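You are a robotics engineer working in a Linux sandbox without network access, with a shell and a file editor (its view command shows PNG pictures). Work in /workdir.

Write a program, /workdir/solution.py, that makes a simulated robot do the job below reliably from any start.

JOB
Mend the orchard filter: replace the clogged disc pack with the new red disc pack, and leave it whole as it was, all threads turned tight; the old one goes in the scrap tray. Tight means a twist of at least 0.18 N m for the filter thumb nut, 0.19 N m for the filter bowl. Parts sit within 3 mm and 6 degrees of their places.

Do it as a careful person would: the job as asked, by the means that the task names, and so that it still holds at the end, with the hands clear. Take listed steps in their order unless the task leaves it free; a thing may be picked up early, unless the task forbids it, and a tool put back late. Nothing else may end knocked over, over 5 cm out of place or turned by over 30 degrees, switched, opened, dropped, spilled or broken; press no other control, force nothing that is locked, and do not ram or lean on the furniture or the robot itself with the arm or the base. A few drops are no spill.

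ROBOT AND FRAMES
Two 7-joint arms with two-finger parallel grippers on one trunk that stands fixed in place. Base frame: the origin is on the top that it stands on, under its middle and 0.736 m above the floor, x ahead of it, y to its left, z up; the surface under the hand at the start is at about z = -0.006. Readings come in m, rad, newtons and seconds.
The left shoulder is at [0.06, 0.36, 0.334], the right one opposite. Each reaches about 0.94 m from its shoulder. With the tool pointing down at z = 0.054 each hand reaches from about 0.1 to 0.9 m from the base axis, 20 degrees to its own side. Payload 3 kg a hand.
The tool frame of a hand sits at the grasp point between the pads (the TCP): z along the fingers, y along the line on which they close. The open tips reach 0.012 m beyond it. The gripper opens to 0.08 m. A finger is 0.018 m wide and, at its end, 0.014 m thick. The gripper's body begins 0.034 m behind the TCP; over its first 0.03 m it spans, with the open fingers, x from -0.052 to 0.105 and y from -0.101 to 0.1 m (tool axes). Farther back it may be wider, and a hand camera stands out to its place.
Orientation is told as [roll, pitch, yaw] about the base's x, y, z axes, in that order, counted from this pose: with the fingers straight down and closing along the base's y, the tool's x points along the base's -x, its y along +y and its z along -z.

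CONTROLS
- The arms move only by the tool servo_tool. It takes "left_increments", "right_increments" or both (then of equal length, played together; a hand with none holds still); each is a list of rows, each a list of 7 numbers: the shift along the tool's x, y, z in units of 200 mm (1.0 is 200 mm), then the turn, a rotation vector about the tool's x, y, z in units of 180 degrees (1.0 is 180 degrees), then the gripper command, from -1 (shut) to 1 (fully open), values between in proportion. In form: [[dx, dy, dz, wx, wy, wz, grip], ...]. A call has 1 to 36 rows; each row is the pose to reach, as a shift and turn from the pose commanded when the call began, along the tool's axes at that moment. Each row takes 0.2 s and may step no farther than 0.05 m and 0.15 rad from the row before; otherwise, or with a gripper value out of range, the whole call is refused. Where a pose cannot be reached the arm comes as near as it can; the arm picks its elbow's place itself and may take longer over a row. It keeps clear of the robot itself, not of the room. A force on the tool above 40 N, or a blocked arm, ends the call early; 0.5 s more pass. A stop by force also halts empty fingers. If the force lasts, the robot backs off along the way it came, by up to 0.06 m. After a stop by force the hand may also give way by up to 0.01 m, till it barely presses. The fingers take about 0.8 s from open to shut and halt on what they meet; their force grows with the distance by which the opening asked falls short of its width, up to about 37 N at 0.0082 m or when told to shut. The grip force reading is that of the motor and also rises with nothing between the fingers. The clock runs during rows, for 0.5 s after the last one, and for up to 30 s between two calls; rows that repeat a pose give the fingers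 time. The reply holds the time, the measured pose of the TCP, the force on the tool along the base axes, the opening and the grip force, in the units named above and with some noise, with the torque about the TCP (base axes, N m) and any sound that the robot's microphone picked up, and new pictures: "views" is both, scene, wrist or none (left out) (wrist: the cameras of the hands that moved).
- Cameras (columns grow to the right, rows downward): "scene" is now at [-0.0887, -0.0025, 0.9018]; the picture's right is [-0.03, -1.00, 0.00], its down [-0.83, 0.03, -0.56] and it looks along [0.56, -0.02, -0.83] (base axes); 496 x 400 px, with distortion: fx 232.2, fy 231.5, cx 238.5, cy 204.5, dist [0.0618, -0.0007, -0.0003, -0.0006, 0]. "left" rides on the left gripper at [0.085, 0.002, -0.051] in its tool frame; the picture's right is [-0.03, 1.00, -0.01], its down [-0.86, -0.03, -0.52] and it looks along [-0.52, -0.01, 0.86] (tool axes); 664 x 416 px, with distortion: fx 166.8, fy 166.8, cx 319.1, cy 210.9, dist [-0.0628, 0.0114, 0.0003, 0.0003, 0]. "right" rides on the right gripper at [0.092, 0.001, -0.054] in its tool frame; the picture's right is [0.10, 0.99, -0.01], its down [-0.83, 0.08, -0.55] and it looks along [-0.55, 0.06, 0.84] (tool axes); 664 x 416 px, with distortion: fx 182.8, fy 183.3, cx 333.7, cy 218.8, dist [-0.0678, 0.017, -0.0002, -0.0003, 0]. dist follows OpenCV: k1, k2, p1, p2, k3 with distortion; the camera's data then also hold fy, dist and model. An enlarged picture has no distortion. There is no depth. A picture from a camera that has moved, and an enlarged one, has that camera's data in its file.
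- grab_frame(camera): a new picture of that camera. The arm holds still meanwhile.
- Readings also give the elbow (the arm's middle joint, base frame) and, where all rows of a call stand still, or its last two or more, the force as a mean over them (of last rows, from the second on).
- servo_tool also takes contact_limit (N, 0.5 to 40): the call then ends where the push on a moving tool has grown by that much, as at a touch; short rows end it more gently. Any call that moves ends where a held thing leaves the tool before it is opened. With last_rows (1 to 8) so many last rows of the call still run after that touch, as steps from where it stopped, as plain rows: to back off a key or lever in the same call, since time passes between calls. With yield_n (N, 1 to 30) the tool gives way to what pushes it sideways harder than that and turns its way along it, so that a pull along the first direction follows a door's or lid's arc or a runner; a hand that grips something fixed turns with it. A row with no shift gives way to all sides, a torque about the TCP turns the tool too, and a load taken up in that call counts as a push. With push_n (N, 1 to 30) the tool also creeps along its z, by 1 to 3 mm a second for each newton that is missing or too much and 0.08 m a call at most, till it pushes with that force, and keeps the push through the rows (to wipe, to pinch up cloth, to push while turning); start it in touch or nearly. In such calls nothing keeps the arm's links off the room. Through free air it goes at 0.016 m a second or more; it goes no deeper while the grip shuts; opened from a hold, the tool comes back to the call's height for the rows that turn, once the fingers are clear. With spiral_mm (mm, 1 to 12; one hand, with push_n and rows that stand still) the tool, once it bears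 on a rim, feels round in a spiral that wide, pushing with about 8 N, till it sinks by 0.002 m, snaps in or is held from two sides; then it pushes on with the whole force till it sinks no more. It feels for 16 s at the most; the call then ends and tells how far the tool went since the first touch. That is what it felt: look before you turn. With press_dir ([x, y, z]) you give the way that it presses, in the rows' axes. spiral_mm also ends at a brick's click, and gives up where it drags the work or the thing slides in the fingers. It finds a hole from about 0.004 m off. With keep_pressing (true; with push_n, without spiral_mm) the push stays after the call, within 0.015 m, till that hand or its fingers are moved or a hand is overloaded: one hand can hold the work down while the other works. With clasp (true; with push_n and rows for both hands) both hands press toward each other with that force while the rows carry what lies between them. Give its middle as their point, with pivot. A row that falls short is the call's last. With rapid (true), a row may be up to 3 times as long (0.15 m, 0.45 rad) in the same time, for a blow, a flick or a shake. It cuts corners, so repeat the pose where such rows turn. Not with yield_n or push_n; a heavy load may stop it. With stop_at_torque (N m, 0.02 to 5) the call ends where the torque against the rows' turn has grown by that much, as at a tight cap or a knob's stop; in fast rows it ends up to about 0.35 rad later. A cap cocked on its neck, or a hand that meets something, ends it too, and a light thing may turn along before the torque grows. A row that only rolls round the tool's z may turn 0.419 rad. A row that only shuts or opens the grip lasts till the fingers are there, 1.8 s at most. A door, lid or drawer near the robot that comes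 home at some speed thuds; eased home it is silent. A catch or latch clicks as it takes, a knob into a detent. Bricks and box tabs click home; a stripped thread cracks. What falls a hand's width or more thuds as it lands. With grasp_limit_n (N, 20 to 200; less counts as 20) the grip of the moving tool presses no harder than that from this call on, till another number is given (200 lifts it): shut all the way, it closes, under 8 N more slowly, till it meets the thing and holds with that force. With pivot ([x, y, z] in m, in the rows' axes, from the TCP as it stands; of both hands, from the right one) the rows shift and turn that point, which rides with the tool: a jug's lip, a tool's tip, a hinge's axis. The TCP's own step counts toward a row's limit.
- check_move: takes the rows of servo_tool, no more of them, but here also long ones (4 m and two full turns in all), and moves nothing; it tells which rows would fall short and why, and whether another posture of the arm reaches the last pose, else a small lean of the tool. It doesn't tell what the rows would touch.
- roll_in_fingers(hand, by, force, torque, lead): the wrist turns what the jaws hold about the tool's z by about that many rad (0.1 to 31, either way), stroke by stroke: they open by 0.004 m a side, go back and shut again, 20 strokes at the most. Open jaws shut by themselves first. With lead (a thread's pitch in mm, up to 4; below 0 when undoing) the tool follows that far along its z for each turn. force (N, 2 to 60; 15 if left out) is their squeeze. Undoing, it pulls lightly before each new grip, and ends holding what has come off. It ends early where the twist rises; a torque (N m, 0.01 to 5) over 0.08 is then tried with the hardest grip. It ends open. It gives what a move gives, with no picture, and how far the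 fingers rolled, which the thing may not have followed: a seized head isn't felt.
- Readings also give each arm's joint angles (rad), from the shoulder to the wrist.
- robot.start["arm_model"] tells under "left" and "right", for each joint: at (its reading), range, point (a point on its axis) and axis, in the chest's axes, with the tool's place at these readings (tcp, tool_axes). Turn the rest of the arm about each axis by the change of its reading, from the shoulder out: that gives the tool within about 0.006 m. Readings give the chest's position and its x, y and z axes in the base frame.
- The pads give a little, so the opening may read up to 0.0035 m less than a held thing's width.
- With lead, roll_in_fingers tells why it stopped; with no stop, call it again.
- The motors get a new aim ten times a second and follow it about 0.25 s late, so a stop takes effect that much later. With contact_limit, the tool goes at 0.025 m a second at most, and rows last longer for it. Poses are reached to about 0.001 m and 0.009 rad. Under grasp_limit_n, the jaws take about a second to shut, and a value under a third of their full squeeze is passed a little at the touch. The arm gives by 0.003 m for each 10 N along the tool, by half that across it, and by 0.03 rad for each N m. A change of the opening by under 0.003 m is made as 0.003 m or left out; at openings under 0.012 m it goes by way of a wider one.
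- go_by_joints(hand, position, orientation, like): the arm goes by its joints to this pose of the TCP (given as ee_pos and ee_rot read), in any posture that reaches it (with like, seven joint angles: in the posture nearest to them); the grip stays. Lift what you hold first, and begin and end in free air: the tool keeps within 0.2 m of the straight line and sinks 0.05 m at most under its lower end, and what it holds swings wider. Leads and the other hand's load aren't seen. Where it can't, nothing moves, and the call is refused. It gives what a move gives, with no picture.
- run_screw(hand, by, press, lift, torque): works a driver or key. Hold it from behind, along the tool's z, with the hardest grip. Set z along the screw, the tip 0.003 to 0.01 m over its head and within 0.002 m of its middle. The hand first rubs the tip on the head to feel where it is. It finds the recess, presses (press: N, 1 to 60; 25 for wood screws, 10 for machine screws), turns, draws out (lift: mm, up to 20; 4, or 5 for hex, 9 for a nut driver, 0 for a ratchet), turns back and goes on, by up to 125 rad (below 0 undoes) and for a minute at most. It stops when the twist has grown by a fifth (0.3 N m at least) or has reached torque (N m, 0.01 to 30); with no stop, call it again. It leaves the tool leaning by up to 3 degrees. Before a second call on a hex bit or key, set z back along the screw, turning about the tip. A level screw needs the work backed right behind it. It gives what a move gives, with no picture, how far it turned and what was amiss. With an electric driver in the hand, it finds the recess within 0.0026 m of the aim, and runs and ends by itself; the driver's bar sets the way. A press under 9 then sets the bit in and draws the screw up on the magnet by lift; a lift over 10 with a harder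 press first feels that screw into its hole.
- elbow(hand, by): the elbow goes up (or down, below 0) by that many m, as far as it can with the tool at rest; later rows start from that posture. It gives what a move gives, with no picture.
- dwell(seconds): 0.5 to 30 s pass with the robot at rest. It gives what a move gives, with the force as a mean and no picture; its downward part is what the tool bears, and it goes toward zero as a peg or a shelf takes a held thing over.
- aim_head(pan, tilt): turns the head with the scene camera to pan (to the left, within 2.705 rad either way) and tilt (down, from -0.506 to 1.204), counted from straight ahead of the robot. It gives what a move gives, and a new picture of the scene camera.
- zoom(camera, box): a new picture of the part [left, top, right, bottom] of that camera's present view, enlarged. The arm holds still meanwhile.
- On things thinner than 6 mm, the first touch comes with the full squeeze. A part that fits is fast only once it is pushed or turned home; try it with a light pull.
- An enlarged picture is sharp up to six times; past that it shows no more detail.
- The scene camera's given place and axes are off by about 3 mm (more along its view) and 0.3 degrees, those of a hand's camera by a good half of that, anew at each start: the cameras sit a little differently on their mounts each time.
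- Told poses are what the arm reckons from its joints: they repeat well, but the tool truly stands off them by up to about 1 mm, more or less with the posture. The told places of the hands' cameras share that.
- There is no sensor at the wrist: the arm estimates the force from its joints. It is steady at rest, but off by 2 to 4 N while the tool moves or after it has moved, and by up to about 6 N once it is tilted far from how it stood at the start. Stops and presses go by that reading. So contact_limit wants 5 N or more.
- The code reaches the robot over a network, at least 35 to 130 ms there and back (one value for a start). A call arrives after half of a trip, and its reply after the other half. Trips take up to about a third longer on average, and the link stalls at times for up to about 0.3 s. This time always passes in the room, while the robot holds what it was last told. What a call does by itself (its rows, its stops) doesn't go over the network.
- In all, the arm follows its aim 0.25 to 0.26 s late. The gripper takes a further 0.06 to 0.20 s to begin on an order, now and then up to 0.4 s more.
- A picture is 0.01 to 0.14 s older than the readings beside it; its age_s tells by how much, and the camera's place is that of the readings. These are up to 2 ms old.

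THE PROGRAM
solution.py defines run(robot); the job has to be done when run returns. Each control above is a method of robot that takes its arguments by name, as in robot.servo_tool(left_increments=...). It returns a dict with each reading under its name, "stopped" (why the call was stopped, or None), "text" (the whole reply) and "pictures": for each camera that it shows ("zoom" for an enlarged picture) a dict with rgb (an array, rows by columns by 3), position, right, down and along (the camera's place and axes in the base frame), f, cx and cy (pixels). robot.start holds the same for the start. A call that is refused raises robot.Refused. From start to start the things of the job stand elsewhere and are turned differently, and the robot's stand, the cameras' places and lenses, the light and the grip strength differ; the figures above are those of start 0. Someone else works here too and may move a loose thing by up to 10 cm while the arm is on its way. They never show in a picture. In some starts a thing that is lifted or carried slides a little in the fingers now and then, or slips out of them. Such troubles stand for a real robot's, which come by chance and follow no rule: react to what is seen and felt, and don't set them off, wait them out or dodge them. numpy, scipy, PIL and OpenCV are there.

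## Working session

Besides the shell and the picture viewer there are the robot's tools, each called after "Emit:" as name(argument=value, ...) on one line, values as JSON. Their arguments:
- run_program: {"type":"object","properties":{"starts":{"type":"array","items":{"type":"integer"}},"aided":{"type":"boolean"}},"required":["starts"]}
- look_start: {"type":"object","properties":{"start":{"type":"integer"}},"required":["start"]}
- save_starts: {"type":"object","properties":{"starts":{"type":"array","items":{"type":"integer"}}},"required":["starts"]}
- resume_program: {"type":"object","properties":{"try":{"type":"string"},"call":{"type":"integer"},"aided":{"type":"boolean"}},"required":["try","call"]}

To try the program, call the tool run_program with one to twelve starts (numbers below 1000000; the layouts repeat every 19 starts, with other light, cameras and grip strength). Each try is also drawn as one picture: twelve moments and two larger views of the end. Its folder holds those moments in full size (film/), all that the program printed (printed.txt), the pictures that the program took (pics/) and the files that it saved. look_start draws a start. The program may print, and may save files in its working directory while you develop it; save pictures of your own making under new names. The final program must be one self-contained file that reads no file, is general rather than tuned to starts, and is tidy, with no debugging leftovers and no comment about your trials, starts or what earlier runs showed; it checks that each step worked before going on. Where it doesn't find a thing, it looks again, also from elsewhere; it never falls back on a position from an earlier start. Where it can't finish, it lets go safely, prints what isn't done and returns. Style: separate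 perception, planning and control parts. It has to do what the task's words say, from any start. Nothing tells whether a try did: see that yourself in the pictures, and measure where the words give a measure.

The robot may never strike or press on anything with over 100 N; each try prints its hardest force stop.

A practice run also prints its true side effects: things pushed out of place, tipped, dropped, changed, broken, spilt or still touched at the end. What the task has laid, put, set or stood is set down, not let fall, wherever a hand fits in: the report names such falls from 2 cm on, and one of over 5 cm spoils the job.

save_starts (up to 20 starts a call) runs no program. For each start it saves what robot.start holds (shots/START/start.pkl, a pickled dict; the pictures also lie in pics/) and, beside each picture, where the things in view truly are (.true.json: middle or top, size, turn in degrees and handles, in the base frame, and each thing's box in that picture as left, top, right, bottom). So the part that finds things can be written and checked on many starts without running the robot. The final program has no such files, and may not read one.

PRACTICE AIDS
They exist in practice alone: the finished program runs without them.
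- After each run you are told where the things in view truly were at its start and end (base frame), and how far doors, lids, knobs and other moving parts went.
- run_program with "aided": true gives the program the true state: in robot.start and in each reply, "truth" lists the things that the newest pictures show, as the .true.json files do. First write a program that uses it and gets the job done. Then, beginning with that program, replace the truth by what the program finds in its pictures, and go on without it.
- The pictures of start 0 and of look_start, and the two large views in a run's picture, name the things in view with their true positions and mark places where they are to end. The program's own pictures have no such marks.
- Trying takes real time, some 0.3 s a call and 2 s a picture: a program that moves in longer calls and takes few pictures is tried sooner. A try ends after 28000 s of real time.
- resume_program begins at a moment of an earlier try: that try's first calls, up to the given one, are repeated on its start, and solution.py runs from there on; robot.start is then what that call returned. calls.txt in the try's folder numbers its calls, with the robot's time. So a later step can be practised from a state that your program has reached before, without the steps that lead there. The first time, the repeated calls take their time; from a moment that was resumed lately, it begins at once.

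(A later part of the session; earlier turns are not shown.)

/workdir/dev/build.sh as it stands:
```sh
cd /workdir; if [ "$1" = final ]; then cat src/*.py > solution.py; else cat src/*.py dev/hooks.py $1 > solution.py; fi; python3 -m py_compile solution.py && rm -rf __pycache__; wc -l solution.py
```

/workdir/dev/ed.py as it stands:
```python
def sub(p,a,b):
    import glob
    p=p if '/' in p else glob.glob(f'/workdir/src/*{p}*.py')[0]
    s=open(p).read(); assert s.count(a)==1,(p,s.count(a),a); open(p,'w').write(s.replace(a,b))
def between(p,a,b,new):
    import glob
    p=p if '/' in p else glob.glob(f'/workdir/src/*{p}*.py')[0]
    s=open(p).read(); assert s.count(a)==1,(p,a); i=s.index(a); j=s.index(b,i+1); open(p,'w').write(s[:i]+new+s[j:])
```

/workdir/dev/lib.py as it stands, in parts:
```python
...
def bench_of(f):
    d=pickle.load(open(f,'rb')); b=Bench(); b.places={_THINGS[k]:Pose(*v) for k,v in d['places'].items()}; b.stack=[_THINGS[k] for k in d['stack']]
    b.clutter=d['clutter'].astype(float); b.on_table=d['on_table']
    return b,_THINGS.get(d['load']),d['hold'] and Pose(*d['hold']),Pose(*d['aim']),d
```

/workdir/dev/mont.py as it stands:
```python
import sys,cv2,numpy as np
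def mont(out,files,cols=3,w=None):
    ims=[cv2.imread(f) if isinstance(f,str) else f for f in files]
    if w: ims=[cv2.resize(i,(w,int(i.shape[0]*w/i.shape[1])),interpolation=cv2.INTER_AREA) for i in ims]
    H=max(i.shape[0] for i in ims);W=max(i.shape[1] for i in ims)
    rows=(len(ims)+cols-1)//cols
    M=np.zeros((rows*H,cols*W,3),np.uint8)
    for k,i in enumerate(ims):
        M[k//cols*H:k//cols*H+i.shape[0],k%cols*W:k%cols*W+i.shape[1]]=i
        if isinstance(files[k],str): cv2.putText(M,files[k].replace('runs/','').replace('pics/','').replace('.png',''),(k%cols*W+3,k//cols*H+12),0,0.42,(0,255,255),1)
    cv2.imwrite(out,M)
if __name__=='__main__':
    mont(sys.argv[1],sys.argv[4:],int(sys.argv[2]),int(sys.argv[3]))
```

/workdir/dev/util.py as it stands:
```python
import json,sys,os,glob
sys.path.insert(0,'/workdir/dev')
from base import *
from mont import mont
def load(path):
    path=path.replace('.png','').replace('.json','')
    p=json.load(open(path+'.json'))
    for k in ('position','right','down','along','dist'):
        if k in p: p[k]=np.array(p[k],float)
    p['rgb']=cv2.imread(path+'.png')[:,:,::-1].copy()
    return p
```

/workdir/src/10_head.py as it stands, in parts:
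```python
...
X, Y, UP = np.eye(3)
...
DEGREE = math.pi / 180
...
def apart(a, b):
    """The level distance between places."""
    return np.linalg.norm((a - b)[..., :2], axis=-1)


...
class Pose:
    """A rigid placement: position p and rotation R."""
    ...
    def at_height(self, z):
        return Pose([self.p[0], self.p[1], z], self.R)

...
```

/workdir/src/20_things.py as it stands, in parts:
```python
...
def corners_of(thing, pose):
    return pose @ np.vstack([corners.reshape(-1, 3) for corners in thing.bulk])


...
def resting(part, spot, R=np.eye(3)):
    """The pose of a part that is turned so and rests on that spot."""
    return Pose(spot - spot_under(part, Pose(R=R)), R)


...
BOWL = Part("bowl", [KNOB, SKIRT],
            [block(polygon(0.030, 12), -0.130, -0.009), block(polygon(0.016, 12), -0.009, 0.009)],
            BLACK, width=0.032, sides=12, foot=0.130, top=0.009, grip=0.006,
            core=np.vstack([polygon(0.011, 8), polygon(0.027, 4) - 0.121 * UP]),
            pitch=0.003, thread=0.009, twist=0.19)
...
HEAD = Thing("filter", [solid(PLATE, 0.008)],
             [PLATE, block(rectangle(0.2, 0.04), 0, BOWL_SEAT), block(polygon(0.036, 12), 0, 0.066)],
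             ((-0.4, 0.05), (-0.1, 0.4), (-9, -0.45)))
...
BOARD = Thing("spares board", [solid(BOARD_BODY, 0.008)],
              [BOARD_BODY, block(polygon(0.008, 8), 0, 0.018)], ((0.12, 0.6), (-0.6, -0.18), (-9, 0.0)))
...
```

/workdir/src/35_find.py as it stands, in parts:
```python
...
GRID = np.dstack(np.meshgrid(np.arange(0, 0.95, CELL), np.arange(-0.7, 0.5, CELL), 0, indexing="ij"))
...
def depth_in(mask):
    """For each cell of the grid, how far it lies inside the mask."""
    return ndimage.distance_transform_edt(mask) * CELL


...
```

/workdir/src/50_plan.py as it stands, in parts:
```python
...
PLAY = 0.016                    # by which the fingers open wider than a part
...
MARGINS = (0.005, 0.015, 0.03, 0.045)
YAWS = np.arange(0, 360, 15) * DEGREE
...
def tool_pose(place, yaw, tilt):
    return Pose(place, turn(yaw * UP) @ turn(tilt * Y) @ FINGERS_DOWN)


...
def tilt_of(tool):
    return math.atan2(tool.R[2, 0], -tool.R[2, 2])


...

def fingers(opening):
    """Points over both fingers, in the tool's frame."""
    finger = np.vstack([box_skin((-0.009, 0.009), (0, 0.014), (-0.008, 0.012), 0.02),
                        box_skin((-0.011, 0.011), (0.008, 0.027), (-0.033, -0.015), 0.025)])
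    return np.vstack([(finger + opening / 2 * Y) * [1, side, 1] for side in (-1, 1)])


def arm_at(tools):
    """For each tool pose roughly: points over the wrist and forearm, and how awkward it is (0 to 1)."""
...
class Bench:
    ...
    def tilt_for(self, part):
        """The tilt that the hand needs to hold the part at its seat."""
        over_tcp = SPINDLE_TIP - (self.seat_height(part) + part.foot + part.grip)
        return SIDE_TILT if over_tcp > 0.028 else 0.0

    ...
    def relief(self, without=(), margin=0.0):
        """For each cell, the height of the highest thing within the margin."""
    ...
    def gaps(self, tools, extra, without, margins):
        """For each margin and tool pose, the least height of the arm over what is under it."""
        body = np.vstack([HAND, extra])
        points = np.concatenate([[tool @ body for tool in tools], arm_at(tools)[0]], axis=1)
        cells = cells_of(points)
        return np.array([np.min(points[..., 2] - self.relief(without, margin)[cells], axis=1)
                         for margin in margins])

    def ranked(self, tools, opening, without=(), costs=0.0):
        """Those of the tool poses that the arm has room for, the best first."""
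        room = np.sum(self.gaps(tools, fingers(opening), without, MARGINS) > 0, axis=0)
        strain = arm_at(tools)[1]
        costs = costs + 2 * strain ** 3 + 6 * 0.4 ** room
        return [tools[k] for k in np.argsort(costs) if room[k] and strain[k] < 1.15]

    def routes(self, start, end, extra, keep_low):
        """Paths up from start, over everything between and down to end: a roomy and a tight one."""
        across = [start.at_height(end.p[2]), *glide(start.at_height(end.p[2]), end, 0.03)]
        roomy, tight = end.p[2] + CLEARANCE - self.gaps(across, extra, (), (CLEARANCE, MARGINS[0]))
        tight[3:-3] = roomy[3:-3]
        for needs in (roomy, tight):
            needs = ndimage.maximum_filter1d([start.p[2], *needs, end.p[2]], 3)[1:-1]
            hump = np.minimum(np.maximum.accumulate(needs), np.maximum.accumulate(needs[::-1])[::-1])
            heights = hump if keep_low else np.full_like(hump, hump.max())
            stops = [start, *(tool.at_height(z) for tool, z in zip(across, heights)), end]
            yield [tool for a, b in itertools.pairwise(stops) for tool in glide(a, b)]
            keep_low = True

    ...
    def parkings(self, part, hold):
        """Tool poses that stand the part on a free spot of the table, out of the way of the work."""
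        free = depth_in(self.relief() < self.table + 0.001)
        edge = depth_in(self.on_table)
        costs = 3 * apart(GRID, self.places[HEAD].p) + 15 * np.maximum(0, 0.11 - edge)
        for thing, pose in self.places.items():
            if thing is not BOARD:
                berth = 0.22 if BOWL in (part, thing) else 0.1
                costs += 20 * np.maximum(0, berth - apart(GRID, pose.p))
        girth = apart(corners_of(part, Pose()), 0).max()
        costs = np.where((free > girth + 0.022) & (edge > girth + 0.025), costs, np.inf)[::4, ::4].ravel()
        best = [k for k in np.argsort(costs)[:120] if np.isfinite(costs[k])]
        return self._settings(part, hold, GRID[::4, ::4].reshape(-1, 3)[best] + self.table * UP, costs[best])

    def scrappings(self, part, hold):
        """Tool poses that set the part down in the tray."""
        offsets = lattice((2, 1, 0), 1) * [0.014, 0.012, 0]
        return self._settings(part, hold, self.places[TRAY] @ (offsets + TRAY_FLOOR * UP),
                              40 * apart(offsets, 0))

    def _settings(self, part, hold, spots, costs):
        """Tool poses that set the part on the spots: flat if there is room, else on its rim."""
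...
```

```bash
cd /workdir && for s in 9 12 18; do echo "=== $s"; sed -n '/TIPPED/,$p' runs/027_start$s/dev.log | grep -v "check:" | cut -c1-220 | head -42; done
```

```text
=== 9
[146 259] TIPPED thumb nut
[146 259] install thumb nut
[146 259] pick_up thumb nut
[149 264]    at [370. 180. 150.] yaw 0 tilt 30 gaps [110. 102.  92.  92.] q [ 1.   0.7 -0.2  1.5  0.5  1.4  0.6]
[151 265]    find_loose thumb nut [0.35, 0.99] off [ 7.3 -6.9 13.1] lean 89.9 ERR [-0.5 -0.7  0. ] lean 89.9/90 0.8s
[153 269]    at [321. 173.  16.] yaw 2 tilt -14 gaps [ 8.  8.  2. -3.] q [ 1.6  0.6 -0.4  2.1 -0.   0.4  1.2]
[155 270]    find_loose thumb nut [0.38, 0.98] off [ 0.7  0.  15.2] lean 89.8 ERR [ 0.2 -0.7  0.2] lean 89.8/90 0.9s
[165 282]    find_held thumb nut [0.9] hold [-5.2 -0.   4. ] tilt 76.3 (was [-5.3  0.7  4.1] 76.1) ERR [ 0.   0.2 -0. ] lean 90.0/90 0.1s
[165 282] park thumb nut
[167 288]    at [ 480. -203.   21.] yaw 90 tilt 52 gaps [   2.    2.    2. -227.] q [ 1.   0.6 -0.4  2.2 -0.6  1.1 -0.5]
[168 291]     servo_tool stopped in row 13 (right hand): TOUCH z 19.5 F [-0.5 -1.9 -1.2] Tz 0.12 w 0.0289
[170 293] pick_up thumb nut
[173 296]    at [ 493. -155.  108.] yaw 75 tilt 30 gaps [116. 116.  79.  79.] q [ 0.9  0.5 -0.3  2.1 -0.2  1.1 -0.6]
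[175 297]    find_loose thumb nut [0.87, 0.88] off [-0.7  0.8  8.2] lean 0.0 ERR [ 0.5 -0.5 -0.3] lean 0.0/0 0.8s
[177 300]    at [ 479. -202.   19.] yaw 60 tilt 42 gaps [  12.   12.    4. -154.] q [ 0.9  0.6 -0.4  2.1 -0.2  1.2 -0.4]
[179 301]    find_loose thumb nut [0.91, 0.86] off [0.2 0.1 8. ] lean 0.0 ERR [ 0.7 -0.4 -0.3] lean 0.0/0 1.0s
[189 312]    find_held thumb nut [0.91] hold [-7.5  0.   7.7] tilt 42.2 (was [-7.7  0.   7.9] 42.3) ERR [ 0.2 -0.4  0.2] lean 0.2/0 0.1s
[189 312] park thumb nut
[191 314]    at [ 480. -180.   20.] yaw 60 tilt 42 gaps [13.  5.  5.  5.] q [ 0.9  0.6 -0.4  2.  -0.2  1.2 -0.4]
[192 317]     servo_tool stopped in row 12 (right hand): TOUCH z 18.4 F [-0.6 -1.8 -0.2] Tz -0.01 w 0.0289
[194 319] pick_up thumb nut
[197 322]    at [ 494. -132.  108.] yaw 75 tilt 30 gaps [116. 116. 102.  78.] q [ 0.9  0.5 -0.3  2.  -0.2  1.1 -0.5]
[199 323]    find_loose thumb nut [0.86, 0.88] off [ 0.1 -0.2  8.1] lean 0.0 ERR [-0.2 -0.4 -0.3] lean 0.0/0 0.9s
[201 326]    at [ 481. -180.   19.] yaw 60 tilt 42 gaps [12.  4.  4.  4.] q [ 0.9  0.6 -0.3  2.  -0.2  1.2 -0.4]
[203 327]    find_loose thumb nut [0.92, 0.9] off [-0.1  0.3  7.9] lean 0.0 ERR [-0.3 -0.  -0.4] lean 0.0/0 1.1s
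[210 336]    find_held thumb nut [0.91] hold [-7.8 -0.   8.3] tilt 42.0 (was [-7.9 -0.   8.2] 42.2) ERR [ 0.5 -0.1 -0.7] lean 0.3/0 0.1s
[210 336] park thumb nut
[212 338]    at [ 480. -180.   20.] yaw 60 tilt 42 gaps [14.  6.  6.  6.] q [ 0.9  0.6 -0.3  2.  -0.2  1.2 -0.4]
[213 341]     servo_tool stopped in row 12 (right hand): TOUCH z 19.1 F [ 1.1 -1.6  0. ] Tz -0.14 w 0.0289
[215 343] TROUBLE the hand gets no good hold of the thumb nut
[216 344] install thumb nut
[216 344] pick_up thumb nut
[219 347]    at [ 494. -132.  108.] yaw 75 tilt 30 gaps [116. 116. 102.  78.] q [ 0.9  0.5 -0.3  2.  -0.2  1.1 -0.5]
[221 348]    find_loose thumb nut [0.86, 0.88] off [-0.4 -0.1  8.2] lean 0.0 ERR [ 0.3 -0.4 -0.2] lean 0.0/0 0.9s
[223 351]    at [ 480. -180.   19.] yaw 60 tilt 42 gaps [12.  4.  4.  4.] q [ 0.9  0.6 -0.3  2.  -0.2  1.2 -0.4]
[225 352]    find_loose thumb nut [0.91, 0.89] off [0.1 0.1 7.9] lean 0.0 ERR [ 0.4 -0.3 -0.2] lean 0.0/0 1.0s
[235 364]    find_held thumb nut [0.91] hold [-7.3  0.   8.5] tilt 42.2 (was [-7.3  0.5  8.5] 42.3) ERR [0.4 0.1 0.3] lean 0.1/0 0.1s
[235 364] park thumb nut
[237 366]    at [ 480. -180.   20.] yaw 60 tilt 42 gaps [13.  5.  5.  5.] q [ 0.9  0.6 -0.3  2.  -0.2  1.2 -0.4]
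[238 369]     servo_tool stopped in row 12 (right hand): TOUCH z 18.7 F [ 1.6 -1.2  0.4] Tz 0.05 w 0.0289
[240 371] pick_up thumb nut
[243 374]    at [ 493. -132.  107.] yaw 75 tilt 30 gaps [115. 115. 102.  78.] q [ 0.9  0.5 -0.2  2.  -0.2  1.1 -0.5]
=== 12
[136 246] TIPPED thumb nut
[136 246] install thumb nut
[136 246] pick_up thumb nut
[139 251]    at [350. 180. 108.] yaw 0 tilt 30 gaps [116. 116. 100.  60.] q [ 1.   0.7 -0.2  1.5  0.5  1.3  0.6]
[141 252]    find_loose thumb nut [0.26, 0.96] off [ 2.   7.8 11. ] lean 89.6 ERR [ 0.3  0.2 -0.6] lean 89.6/90 0.8s
[144 261]    at [308. 192.  17.] yaw 213 tilt -28 gaps [3. 3. 3. 3.] q [ 0.7  0.8  0.5  1.6 -0.1  1.2 -2.6]
[146 262]    find_loose thumb nut [0.42, 0.97] off [-0.3 -0.1 16. ] lean 89.7 ERR [0.1 0.1 0.4] lean 89.7/90 0.9s
[156 274]    find_held thumb nut [0.93] hold [-3.1 -0.   8.3] tilt 62.0 (was [-3.1  0.3  8.1] 62.7) ERR [-0.1 -0.3  0.4] lean 89.6/90 0.1s
[156 274] park thumb nut
[159 281]    at [ 620. -258.   20.] yaw 90 tilt 46 gaps [   9.    9.    1. -148.] q [ 0.7  0.7 -0.3  1.9 -0.6  1.  -0.7]
[160 284]     servo_tool stopped in row 12 (right hand): TOUCH z 17.9 F [-3.6  2.3 -0.2] Tz 0.39 w 0.0291
[162 286] pick_up thumb nut
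[165 289]    at [ 620. -212.  106.] yaw 90 tilt 30 gaps [111.  93.  88.  77.] q [ 0.6  0.6 -0.2  1.9 -0.4  1.  -0.8]
[167 290]    find_loose thumb nut [0.94, 0.94] off [-0.2  7.4  7.7] lean 0.0  0.8s
[169 293]    at [ 620. -255.   18.] yaw 90 tilt 42 gaps [  12.   12.    5. -154.] q [ 0.7  0.7 -0.3  1.9 -0.6  1.  -0.8]
[171 294]    find_loose thumb nut [0.94, 0.89] off [ 0.1 -0.3  8.5] lean 0.0  1.0s
[177 302]    find_held thumb nut [0.92] hold [-8.6  0.   9.8] tilt 41.9 (was [-8.4 -0.1  9.4] 41.8) ERR [0.5 0.3 0.3] lean 0.1/180 0.1s
[177 302] park thumb nut
[179 304]    at [ 660. -260.   21.] yaw 90 tilt 42 gaps [16. 16. 16. 16.] q [ 0.6  0.8 -0.3  1.8 -0.6  1.  -0.8]
[180 308]     servo_tool stopped in row 13 (right hand): TOUCH z 19.1 F [-3.5  2.  -1. ] Tz 0.44 w 0.0291
[182 310] pick_up thumb nut
[185 313]    at [ 647. -212.  106.] yaw 105 tilt 30 gaps [106. 106.  93.  66.] q [ 0.6  0.6 -0.2  1.9 -0.6  0.9 -1. ]
[187 314]    find_loose thumb nut [0.9, 0.91] off [-0.   0.5  7.7] lean 0.0  0.9s
[189 319]    at [ 660. -260.   17.] yaw 60 tilt 20 gaps [  29. -185. -185. -194.] q [ 0.4  0.7 -0.2  1.8 -0.1  0.9 -0.7]
[191 320]    find_loose thumb nut [0.94, 0.95] off [ 0.2 -0.5  8.6] lean 0.0  0.9s
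[199 330]    find_held thumb nut [0.89] hold [-4.  -0.1 10. ] tilt 20.3 (was [-3.8 -0.2  9.8] 20.1) ERR [ 0.6 -0.6 -0.1] lean 0.4/180 0.1s
[199 330] park thumb nut
[201 334]    at [ 640. -200.   19.] yaw 90 tilt 20 gaps [31. 20. 17.  7.] q [ 0.5  0.6 -0.2  1.9 -0.3  0.8 -1. ]
[202 337]     servo_tool stopped in row 13 (right hand): TOUCH z 16.9 F [-1.6  1.7 -0.2] Tz 0.23 w 0.0288
[204 340] TROUBLE the hand gets no good hold of the thumb nut
[205 341] install thumb nut
[205 341] pick_up thumb nut
[208 344]    at [ 628. -151.  106.] yaw 105 tilt 30 gaps [101.  96.  88.  88.] q [ 0.7  0.6 -0.1  1.8 -0.5  0.9 -0.9]
[210 345]    find_loose thumb nut [0.96, 0.96] off [-1.2  0.   7.6] lean 0.0  0.9s
[212 348]    at [ 640. -200.   17.] yaw 90 tilt 20 gaps [29. 18. 15.  5.] q [ 0.5  0.6 -0.2  1.9 -0.3  0.8 -1. ]
[214 349]    find_loose thumb nut [0.93, 0.94] off [ 0.3 -0.1  8.4] lean 0.0  1.0s
[220 358]    find_held thumb nut [0.88] hold [-3.9  0.  10.3] tilt 20.2 (was [-3.9  0.  10.3] 20.1) ERR [ 0.6 -0.1  0.4] lean 0.1/180 0.1s
[220 358] park thumb nut
[222 360]    at [ 640. -200.   19.] yaw 90 tilt 20 gaps [31. 20. 17.  7.] q [ 0.5  0.6 -0.2  1.9 -0.3  0.8 -0.9]
[223 363]     servo_tool stopped in row 13 (right hand): TOUCH z 17.1 F [-1.9  1.6 -1. ] Tz 0.09 w 0.0288
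[225 365] pick_up thumb nut
[228 368]    at [ 628. -152.  106.] yaw 105 tilt 30 gaps [101.  96.  88.  88.] q [ 0.7  0.6 -0.1  1.9 -0.5  0.9 -0.9]
=== 18
[135 232] TIPPED thumb nut
[135 232] install thumb nut
[135 232] pick_up thumb nut
[137 234] elbow     elbow [ 0.4  0.8  0.4  1.7  0.4  0.8 -2. ] None
[139 237]    at [477. 145. 105.] yaw 150 tilt 30 gaps [87. 87. 87. 87.] q [ 1.2  0.6 -0.1  1.8 -0.6  0.8 -1.1]
[141 237]    find_loose thumb nut [0.4, 1.0] off [ 0.6  1.8 13.8] lean 90.0 ERR [ 0.1 -0.2 -0.7] lean 90.0/90 0.9s
[144 246]    at [516. 126.  12.] yaw -42 tilt -14 gaps [ 2.  2.  2. -3.] q [ 1.4  0.9 -0.6  1.7  0.3  0.7  1.5]
[146 247]    find_loose thumb nut [0.45, 0.98] off [ 0.2 -0.2 15.3] lean 89.7 ERR [ 0.3 -0.5 -0.4] lean 89.7/90 0.9s
[156 259]    find_held thumb nut [0.88] hold [-6.4 -0.   3.5] tilt 76.0 (was [-6.5 -0.9  3.7] 76.2) ERR [ 0.2 -0.3  0.1] lean 89.9/90 0.1s
[156 259] park thumb nut
[158 263]    at [336. -62.  17.] yaw 30 tilt 52 gaps [  3.   3. -15. -15.] q [ 0.9  0.6 -0.2  2.   0.3  1.4  0. ]
[159 266]     servo_tool stopped in row 11 (right hand): TOUCH z 16.5 F [-1.8  0.1  1.3] Tz 0.19 w 0.0288
[161 268] pick_up thumb nut
[164 272]    at [363. -18. 104.] yaw 60 tilt 30 gaps [113. 104.  59.  42.] q [ 1.   0.5 -0.1  2.  -0.   1.2 -0.2]
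[166 272]    find_loose thumb nut [0.95, 0.96] off [-2.2 -0.9  8.2] lean 0.0  0.9s
[168 276]    at [335. -62.  15.] yaw 30 tilt 42 gaps [ 12.  12.  -9. -49.] q [ 0.9  0.5 -0.2  2.2  0.2  1.2  0.1]
[170 277]    find_loose thumb nut [0.92, 0.93] off [ 0.  -0.4  8.4] lean 0.0  1.0s
[176 285]    find_held thumb nut [0.92] hold [-7.3 -0.   8. ] tilt 41.9 (was [-7.1 -0.2  7.6] 41.8) ERR [ 0.1 -0.4  0.2] lean 0.2/180 0.1s
[176 285] park thumb nut
[178 286]    at [340. -40.  15.] yaw 30 tilt 42 gaps [ 13.  13.   1. -18.] q [ 0.9  0.5 -0.2  2.1  0.3  1.2  0.1]
[179 289]     servo_tool stopped in row 11 (right hand): TOUCH z 15.0 F [-0.5 -0.2  0.6] Tz 0.26 w 0.0292
[181 292] pick_up thumb nut
[184 295]    at [364.   4. 104.] yaw 60 tilt 30 gaps [113.  89.  69.  59.] q [ 1.   0.5 -0.1  1.9 -0.   1.2 -0.1]
[186 296]    find_loose thumb nut [0.95, 0.96] off [ 0.2 -0.2  7.6] lean 0.0  0.8s
[188 299]    at [339. -40.  15.] yaw 30 tilt 42 gaps [ 12.  12.   0. -19.] q [ 0.9  0.5 -0.2  2.1  0.3  1.3  0.1]
[190 300]    find_loose thumb nut [0.94, 0.94] off [0.1 0.3 8.7] lean 0.0  1.0s
[196 308]    find_held thumb nut [0.93] hold [-7.  -0.   8.3] tilt 42.0 (was [-6.9 -0.2  7.8] 41.9) ERR [ 0.  -0.5 -0.5] lean 0.2/180 0.1s
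[196 308] park thumb nut
[198 310]    at [340. -40.  16.] yaw 30 tilt 42 gaps [ 13.  13.   1. -18.] q [ 0.9  0.5 -0.2  2.1  0.3  1.2  0.1]
[199 312]     servo_tool stopped in row 12 (right hand): TOUCH z 15.1 F [-1.2  1.6  0.7] Tz 0.38 w 0.0292
[201 315] TROUBLE the hand gets no good hold of the thumb nut
[202 316] install thumb nut
[202 316] pick_up thumb nut
[205 319]    at [365.   4. 104.] yaw 60 tilt 30 gaps [113.  88.  69.  59.] q [ 1.   0.5 -0.1  1.9 -0.   1.2 -0.1]
[207 320]    find_loose thumb nut [0.95, 0.96] off [-0.   0.2  8.4] lean 0.0 ERR [ 0.  -0.1  0.5] lean 0.0/180 0.8s
[209 323]    at [340. -39.  15.] yaw 30 tilt 42 gaps [ 12.  12.   0. -19.] q [ 0.9  0.5 -0.1  2.1  0.3  1.3  0.1]
[211 324]    find_loose thumb nut [0.95, 0.95] off [-0.1  0.   7.8] lean 0.0 ERR [-0.1 -0.1  0.4] lean 0.0/180 0.9s
[221 335]    find_held thumb nut [0.93] hold [-6.9 -0.   7.5] tilt 41.9 (was [-6.9  0.4  7. ] 41.8) ERR [-0.5  0.3 -0.5] lean 0.2/180 0.1s
[221 335] park thumb nut
[223 337]    at [340. -40.  15.] yaw 30 tilt 42 gaps [ 13.  13.   1. -19.] q [ 0.9  0.5 -0.2  2.1  0.3  1.2  0.1]
[224 340]     servo_tool stopped in row 12 (right hand): TOUCH z 14.4 F [-0.5 -0.3 -0.4] Tz 0.11 w 0.0292
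[226 342] pick_up thumb nut
```

```bash
cd /workdir && cat > /tmp/e.py <<'EOF'
exec(open('/workdir/dev/ed.py').read())
between('plan','    def ranked(self, tools','    def routes(','''    def costs(self, tools, opening, without=()):
        """How cramped and awkward each tool pose is; infinite where the arm has no room for it."""
        room = np.sum(self.gaps(tools, fingers(opening), without, MARGINS) > 0, axis=0)
        strain = arm_at(tools)[1]
        return np.where((room > 0) & (strain < 1.15), 2 * strain ** 3 + 6 * 0.4 ** room, np.inf)

    def ranked(self, tools, opening, without=(), costs=0.0):
        """Those of the tool poses that the arm has room for, the best first."""
        return [tools[k] for k in cheapest(costs + self.costs(tools, opening, without))]

''')
sub('plan','''def fingers(opening):''','''def cheapest(costs, count=None):
    """The indices of the lowest finite costs, in rising order."""
    return [k for k in np.argsort(costs)[:count] if np.isfinite(costs[k])]


def fingers(opening):''')
between('plan','''        """Tool poses that stand the part on a free spot''','''    def scrappings(''','''        """Tool poses that stand the part out of the way, where it can be taken as its seat calls for."""
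        free = depth_in(self.relief() < self.table + 0.001)
        edge = depth_in(self.on_table)
        costs = 3 * apart(GRID, self.places[HEAD].p) + 15 * np.maximum(0, 0.11 - edge)
        for thing, pose in self.places.items():
            if thing is not BOARD:
                berth = 0.22 if BOWL in (part, thing) else 0.1
                costs += 20 * np.maximum(0, berth - apart(GRID, pose.p))
        girth = apart(corners_of(part, Pose()), 0).max()
        costs = np.where((free > girth + 0.022) & (edge > girth + 0.025), costs, np.inf)[::4, ::4].ravel()
        likely = np.argsort(costs)[:240]
        spots = GRID[::4, ::4].reshape(-1, 3)[likely] + self.table * UP
        grips = [tool_pose(spot + (part.foot + part.grip) * UP, yaw, self.tilt_for(part))
                 for spot in spots for yaw in YAWS[::2]]
        costs = costs[likely] + self.costs(grips, part.width + PLAY).reshape(len(spots), -1).min(axis=1) / 2
        best = cheapest(costs, 120)
        return self._settings(part, hold, spots[best], costs[best]) if best else []

''')
EOF
python3 /tmp/e.py && cat > dev/t8.py <<'EOF'
exec(open('/workdir/dev/lib.py').read())
for f in ['runs/027_start9/b165.pkl','runs/027_start9/b189.pkl','runs/027_start12/b156.pkl','runs/027_start12/b199.pkl','runs/027_start18/b156.pkl','runs/027_start18/b176.pkl']:
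    b,part,hold,aim,d=bench_of(f); t=time.time(); P=b.parkings(part,hold); t=time.time()-t
    p=P[0]; pose=resting(part,(p@hold).at_height(b.table).p); b.places[part]=pose
    print(f,len(P),p.p,round(tilt_of(p)/DEGREE),'regrips',len(b.grips(part,pose,0)),'%.1fs'%t)
EOF
python3 dev/t8.py; for s in 3 6 11 13 17; do echo "=== $s"; sed -n '/TIPPED/,$p' runs/027_start$s/dev.log | grep -E "TIPPED|find_held|TROUBLE|park|put_on|twist" | cut -c1-150; done
```

```text
runs/027_start9/b165.pkl 302 [0.3229 0.2616 0.0208] 52 regrips 22 0.5s
runs/027_start9/b189.pkl 178 [0.2796 0.2399 0.0196] 42 regrips 21 0.2s
runs/027_start12/b156.pkl 293 [ 0.6991 -0.1386  0.0202] 46 regrips 22 0.4s
runs/027_start12/b199.pkl 592 [0.3197 0.18   0.0193] 20 regrips 19 0.2s
runs/027_start18/b156.pkl 101 [ 0.6377 -0.1962  0.0172] 52 regrips 16 0.6s
runs/027_start18/b176.pkl 200 [ 0.64   -0.1999  0.0154] 42 regrips 16 0.2s
=== 3
[154 227] TIPPED thumb nut
[176 250]    find_held thumb nut [0.92] hold [-4.8 -0.1  5.3] tilt 61.9 (was [-5.  -0.1  5.1] 62.4) ERR [-0.1  0.4  0.2] lean 89.6/90 0.1s
[176 250] park thumb nut
[200 282]    find_held thumb nut [0.88] hold [-0.7 -0.   7.9] tilt 0.0 (was [-0.2  0.3  6.9] 0.3) ERR [0.5 0.2 0.1] lean 0.2/180 0.1s
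[200 282] put_on thumb nut
[208 291]    find_held thumb nut [0.87] hold [-0.5 -0.   7.8] tilt -0.0 (was [-0.7 -0.   7.9] 0.0) ERR [0.2 0.3 0.1] lean 0.4/180 0.1s
[268 393]     mean twist -0.038 gf 0
[279 402]     mean twist 0.427 gf 44
[306 445]    find_held bowl [0.83] hold [-0.3 -0.1  5.5] tilt 0.0 (was [0.4 0.  5.5] 0.0) ERR [-0.6 -0.4 -0.3] lean 0.5/0 0.1s
[312 457] TIPPED bowl
[336 501]    find_held bowl [0.94] hold [-5.5 -0.1  2.8] tilt 62.0 (was [-5.2 -0.2  2.7] 61.4) ERR [-0.6  0.3 -0.3] lean 89.3/91 0.1s
[336 501] park bowl
[357 539]    find_held bowl [0.83] hold [-0.2 -0.2  5.4] tilt 0.2 (was [-0.1 -0.1  5.3] 0.1) ERR [-0.1 -0.1 -0.3] lean 0.1/0 0.1s
[357 539] put_on bowl
[364 545]    find_held bowl [0.82] hold [-0.3 -0.1  5.5] tilt 0.2 (was [-0.2 -0.2  5.4] 0.2) ERR [-0.   0.4 -0.6] lean 0.1/0 0.1s
[407 611]     mean twist -0.009 gf 0
[418 620]     mean twist 0.001 gf 44
[434 640]     mean twist -0.013 gf 0
[445 649]     mean twist 0.429 gf 44
=== 6
[136 227] TIPPED thumb nut
[153 249]    find_held thumb nut [0.98] hold [-4.6 -0.   7. ] tilt 61.6 (was [-4.5  0.1  6.9] 62.1) ERR [0.2 0.9 0.5] lean 89.4/90 0.1s
[153 249] park thumb nut
[176 280]    find_held thumb nut [0.85] hold [-0.1  0.   7.6] tilt 0.1 (was [-0.2 -0.3  7.2] 0.0) ERR [0.3 0.4 0.3] lean 0.1/180 0.1s
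[176 280] put_on thumb nut
[183 287]    find_held thumb nut [0.86] hold [-0.1  0.   7.6] tilt 0.1 (was [-0.1  0.   7.6] 0.1) ERR [ 0.4  0.  -0. ] lean 0.2/180 0.1s
[247 388]     mean twist 0.041 gf 0
[258 396]     mean twist 0.379 gf 37
[282 436]    find_held bowl [0.82] hold [0.2 0.2 5.4] tilt 0.2 (was [-0.1  0.2  5.6] 0.0) ERR [-0.5  0.5  0.5] lean 0.2/0 0.1s
[287 446] TIPPED bowl
[312 489]    find_held bowl [0.9] hold [-5.3  0.1  3.7] tilt 60.5 (was [-4.9  0.2  3.1] 60.5) ERR [-1.2 -0.1 -0.8] lean 89.1/90 0.1s
[312 489] park bowl
[334 527]    find_held bowl [0.85] hold [0.6 0.2 5.4] tilt 0.4 (was [0.  0.3 5.9] 0.3) ERR [-0.1 -0.2  0.2] lean 0.2/0 0.1s
[334 527] put_on bowl
[341 533]    find_held bowl [0.87] hold [0.5 0.1 5.5] tilt 0.4 (was [0.6 0.2 5.4] 0.4) ERR [0.3 0.4 0.2] lean 0.2/0 0.1s
[390 609]     mean twist 0.010 gf 0
[401 618]     mean twist 0.497 gf 36
=== 11
[140 238] TIPPED thumb nut
[159 261]    find_held thumb nut [0.93] hold [-4.3 -0.   6.4] tilt 60.9 (was [-4.3  0.1  6.6] 61.6) ERR [0.4 0.5 0.2] lean 89.3/90 0.1s
[159 261] park thumb nut
[184 291]    find_held thumb nut [0.94] hold [-3.  -0.   7.9] tilt 20.0 (was [-2.5 -0.1  8.4] 19.9) ERR [0.3 0.5 0.4] lean 0.1/0 0.1s
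[184 291] park thumb nut
[208 321]    find_held thumb nut [0.94] hold [ 0.2 -0.1  7. ] tilt -0.1 (was [ 0.2 -0.5  6.8] -0.1) ERR [0.1 0.3 0.3] lean 0.0/0 0.1s
[208 321] put_on thumb nut
[215 327]    find_held thumb nut [0.94] hold [ 0.2 -0.   7.1] tilt -0.1 (was [ 0.2 -0.1  7. ] -0.1) ERR [-0.   0.5 -0.2] lean 0.2/0 0.1s
[275 429]     mean twist 0.004 gf 0
[286 438]     mean twist 0.356 gf 43
[312 476]    find_held bowl [0.82] hold [ 0.2 -0.1  6.1] tilt -0.3 (was [ 0.6 -0.2  6.2] -0.2) ERR [-0.2 -0.3 -0.5] lean 0.1/0 0.1s
[317 483] TIPPED bowl
[344 532]    find_held bowl [0.6] hold [-5.  -0.1 -0.5] tilt 85.6 (was [-6.3  0.4  0.1] 85.4) ERR [-0.7  0.4 -2. ] lean 88.5/91 0.1s
[344 532] park bowl
[369 581]    find_held bowl [0.8] hold [-0.  -0.1  6.3] tilt -0.1 (was [0.  0.1 6.2] -0.0) ERR [ 0.4  0.3 -0.6] lean 0.1/0 0.1s
[369 581] put_on bowl
[376 590]    find_held bowl [0.82] hold [ 0.3 -0.3  6.1] tilt 0.1 (was [-0.  -0.1  6.3] -0.1) ERR [ 0.2 -0.4  0. ] lean 0.3/0 0.1s
[425 667]     mean twist -0.010 gf 0
[436 676]     mean twist 0.568 gf 44
=== 13
[151 257] TIPPED thumb nut
[168 279]    find_held thumb nut [0.86] hold [ 0.9 -0.   8.3] tilt 0.5 (was [-0.1 -0.1  8.1] 0.1) ERR [0.4 0.8 0.8] lean 0.4/180 0.1s
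[168 279] put_on thumb nut
[175 285]    find_held thumb nut [0.85] hold [ 1.  -0.   8.2] tilt 0.7 (was [ 0.9 -0.   8.3] 0.5) ERR [0.3 0.8 0.3] lean 0.2/180 0.1s
[224 363]     mean twist 0.057 gf 0
[235 372]     mean twist 0.020 gf 40
[255 401]     mean twist 0.057 gf 0
[266 410]     mean twist 0.598 gf 40
[289 446]    find_held bowl [0.79] hold [ 0.8 -0.   4.9] tilt 0.2 (was [0.3 0.  5.6] -0.1) ERR [0.3 0.3 0.5] lean 0.4/0 0.1s
[294 455] TIPPED bowl
[320 506]    find_held bowl [0.68] hold [-5.1  0.   0.7] tilt 74.2 (was [-5.7  0.1  1.2] 74.2) ERR [-1.3  0.3 -0.8] lean 89.1/91 0.1s
[320 506] park bowl
[341 548]    find_held bowl [0.83] hold [ 0.7 -0.   5.6] tilt 0.4 (was [0.  0.2 6.2] 0.1) ERR [0.7 0.4 0.2] lean 0.3/0 0.1s
[341 548] put_on bowl
[348 556]    find_held bowl [0.79] hold [0.9 0.  5.4] tilt 0.5 (was [ 0.7 -0.   5.6] 0.4) ERR [0.2 0.3 0.5] lean 0.3/0 0.1s
[394 628]     mean twist 0.110 gf 0
[405 637]     mean twist 0.740 gf 40
=== 17
[161 292] TIPPED thumb nut
[177 311]    find_held thumb nut [0.91] hold [-6.6  0.   3. ] tilt 75.5 (was [-6.3 -0.1  3.1] 75.4) ERR [ 1.1 -0.2 -0. ] lean 89.7/90 0.1s
[177 311] park thumb nut
[202 346]    find_held thumb nut [0.94] hold [-0.1  0.   6.6] tilt 0.4 (was [ 0.5 -0.3  6.8] 0.1) ERR [ 1.  -0.6  0.8] lean 0.3/0 0.1s
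[202 346] put_on thumb nut
[209 352]    find_held thumb nut [0.95] hold [-0.2  0.   6.7] tilt 0.3 (was [-0.1  0.   6.6] 0.4) ERR [ 0.3 -0.4 -0.1] lean 0.1/0 0.1s
[271 460]     mean twist -0.134 gf 0
[282 469]     mean twist 0.182 gf 42
[308 509]    find_held bowl [0.82] hold [ 0.5 -0.1  5.6] tilt 0.2 (was [0.1 0.5 6.1] 0.0) ERR [ 0.2 -1.   0.2] lean 0.2/0 0.1s
[314 519] TIPPED bowl
[344 574]    find_held bowl [0.69] hold [-5.8 -0.   1.2] tilt 76.2 (was [-5.   0.2  0.9] 76.2) ERR [-0.8 -1.2  0.5] lean 89.1/91 0.1s
[344 574] park bowl
[369 618]    find_held bowl [0.82] hold [-1.8  0.   5.5] tilt 20.2 (was [-2.7 -0.3  5.9] 20.3) ERR [-0.1  0.2 -0.4] lean 0.3/0 0.1s
[369 618] park bowl
[371 620] TROUBLE a part slipped out of the fingers
[388 651]    find_held bowl [0.83] hold [-1.6  0.1  5.6] tilt 20.1 (was [-1.7  0.1  5.3] 20.0) ERR [ 0.9 -1.  -0.6] lean 0.2/0 0.1s
[388 651] park bowl
[408 688]    find_held bowl [0.81] hold [ 0.8 -0.   5.6] tilt 0.4 (was [0.2 0.  5.6] 0.2) ERR [ 0.  -0.9 -0.2] lean 0.2/0 0.1s
[408 688] put_on bowl
[415 696]    find_held bowl [0.83] hold [ 0.8 -0.1  5.6] tilt 0.5 (was [ 0.8 -0.   5.6] 0.4) ERR [ 1.  -0.4  0.2] lean 0.1/0 0.1s
[464 774]     mean twist -0.135 gf 0
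[475 784]     mean twist 0.401 gf 41
```

```bash
cd /workdir && sh dev/build.sh
```

```text
1581 solution.py
```

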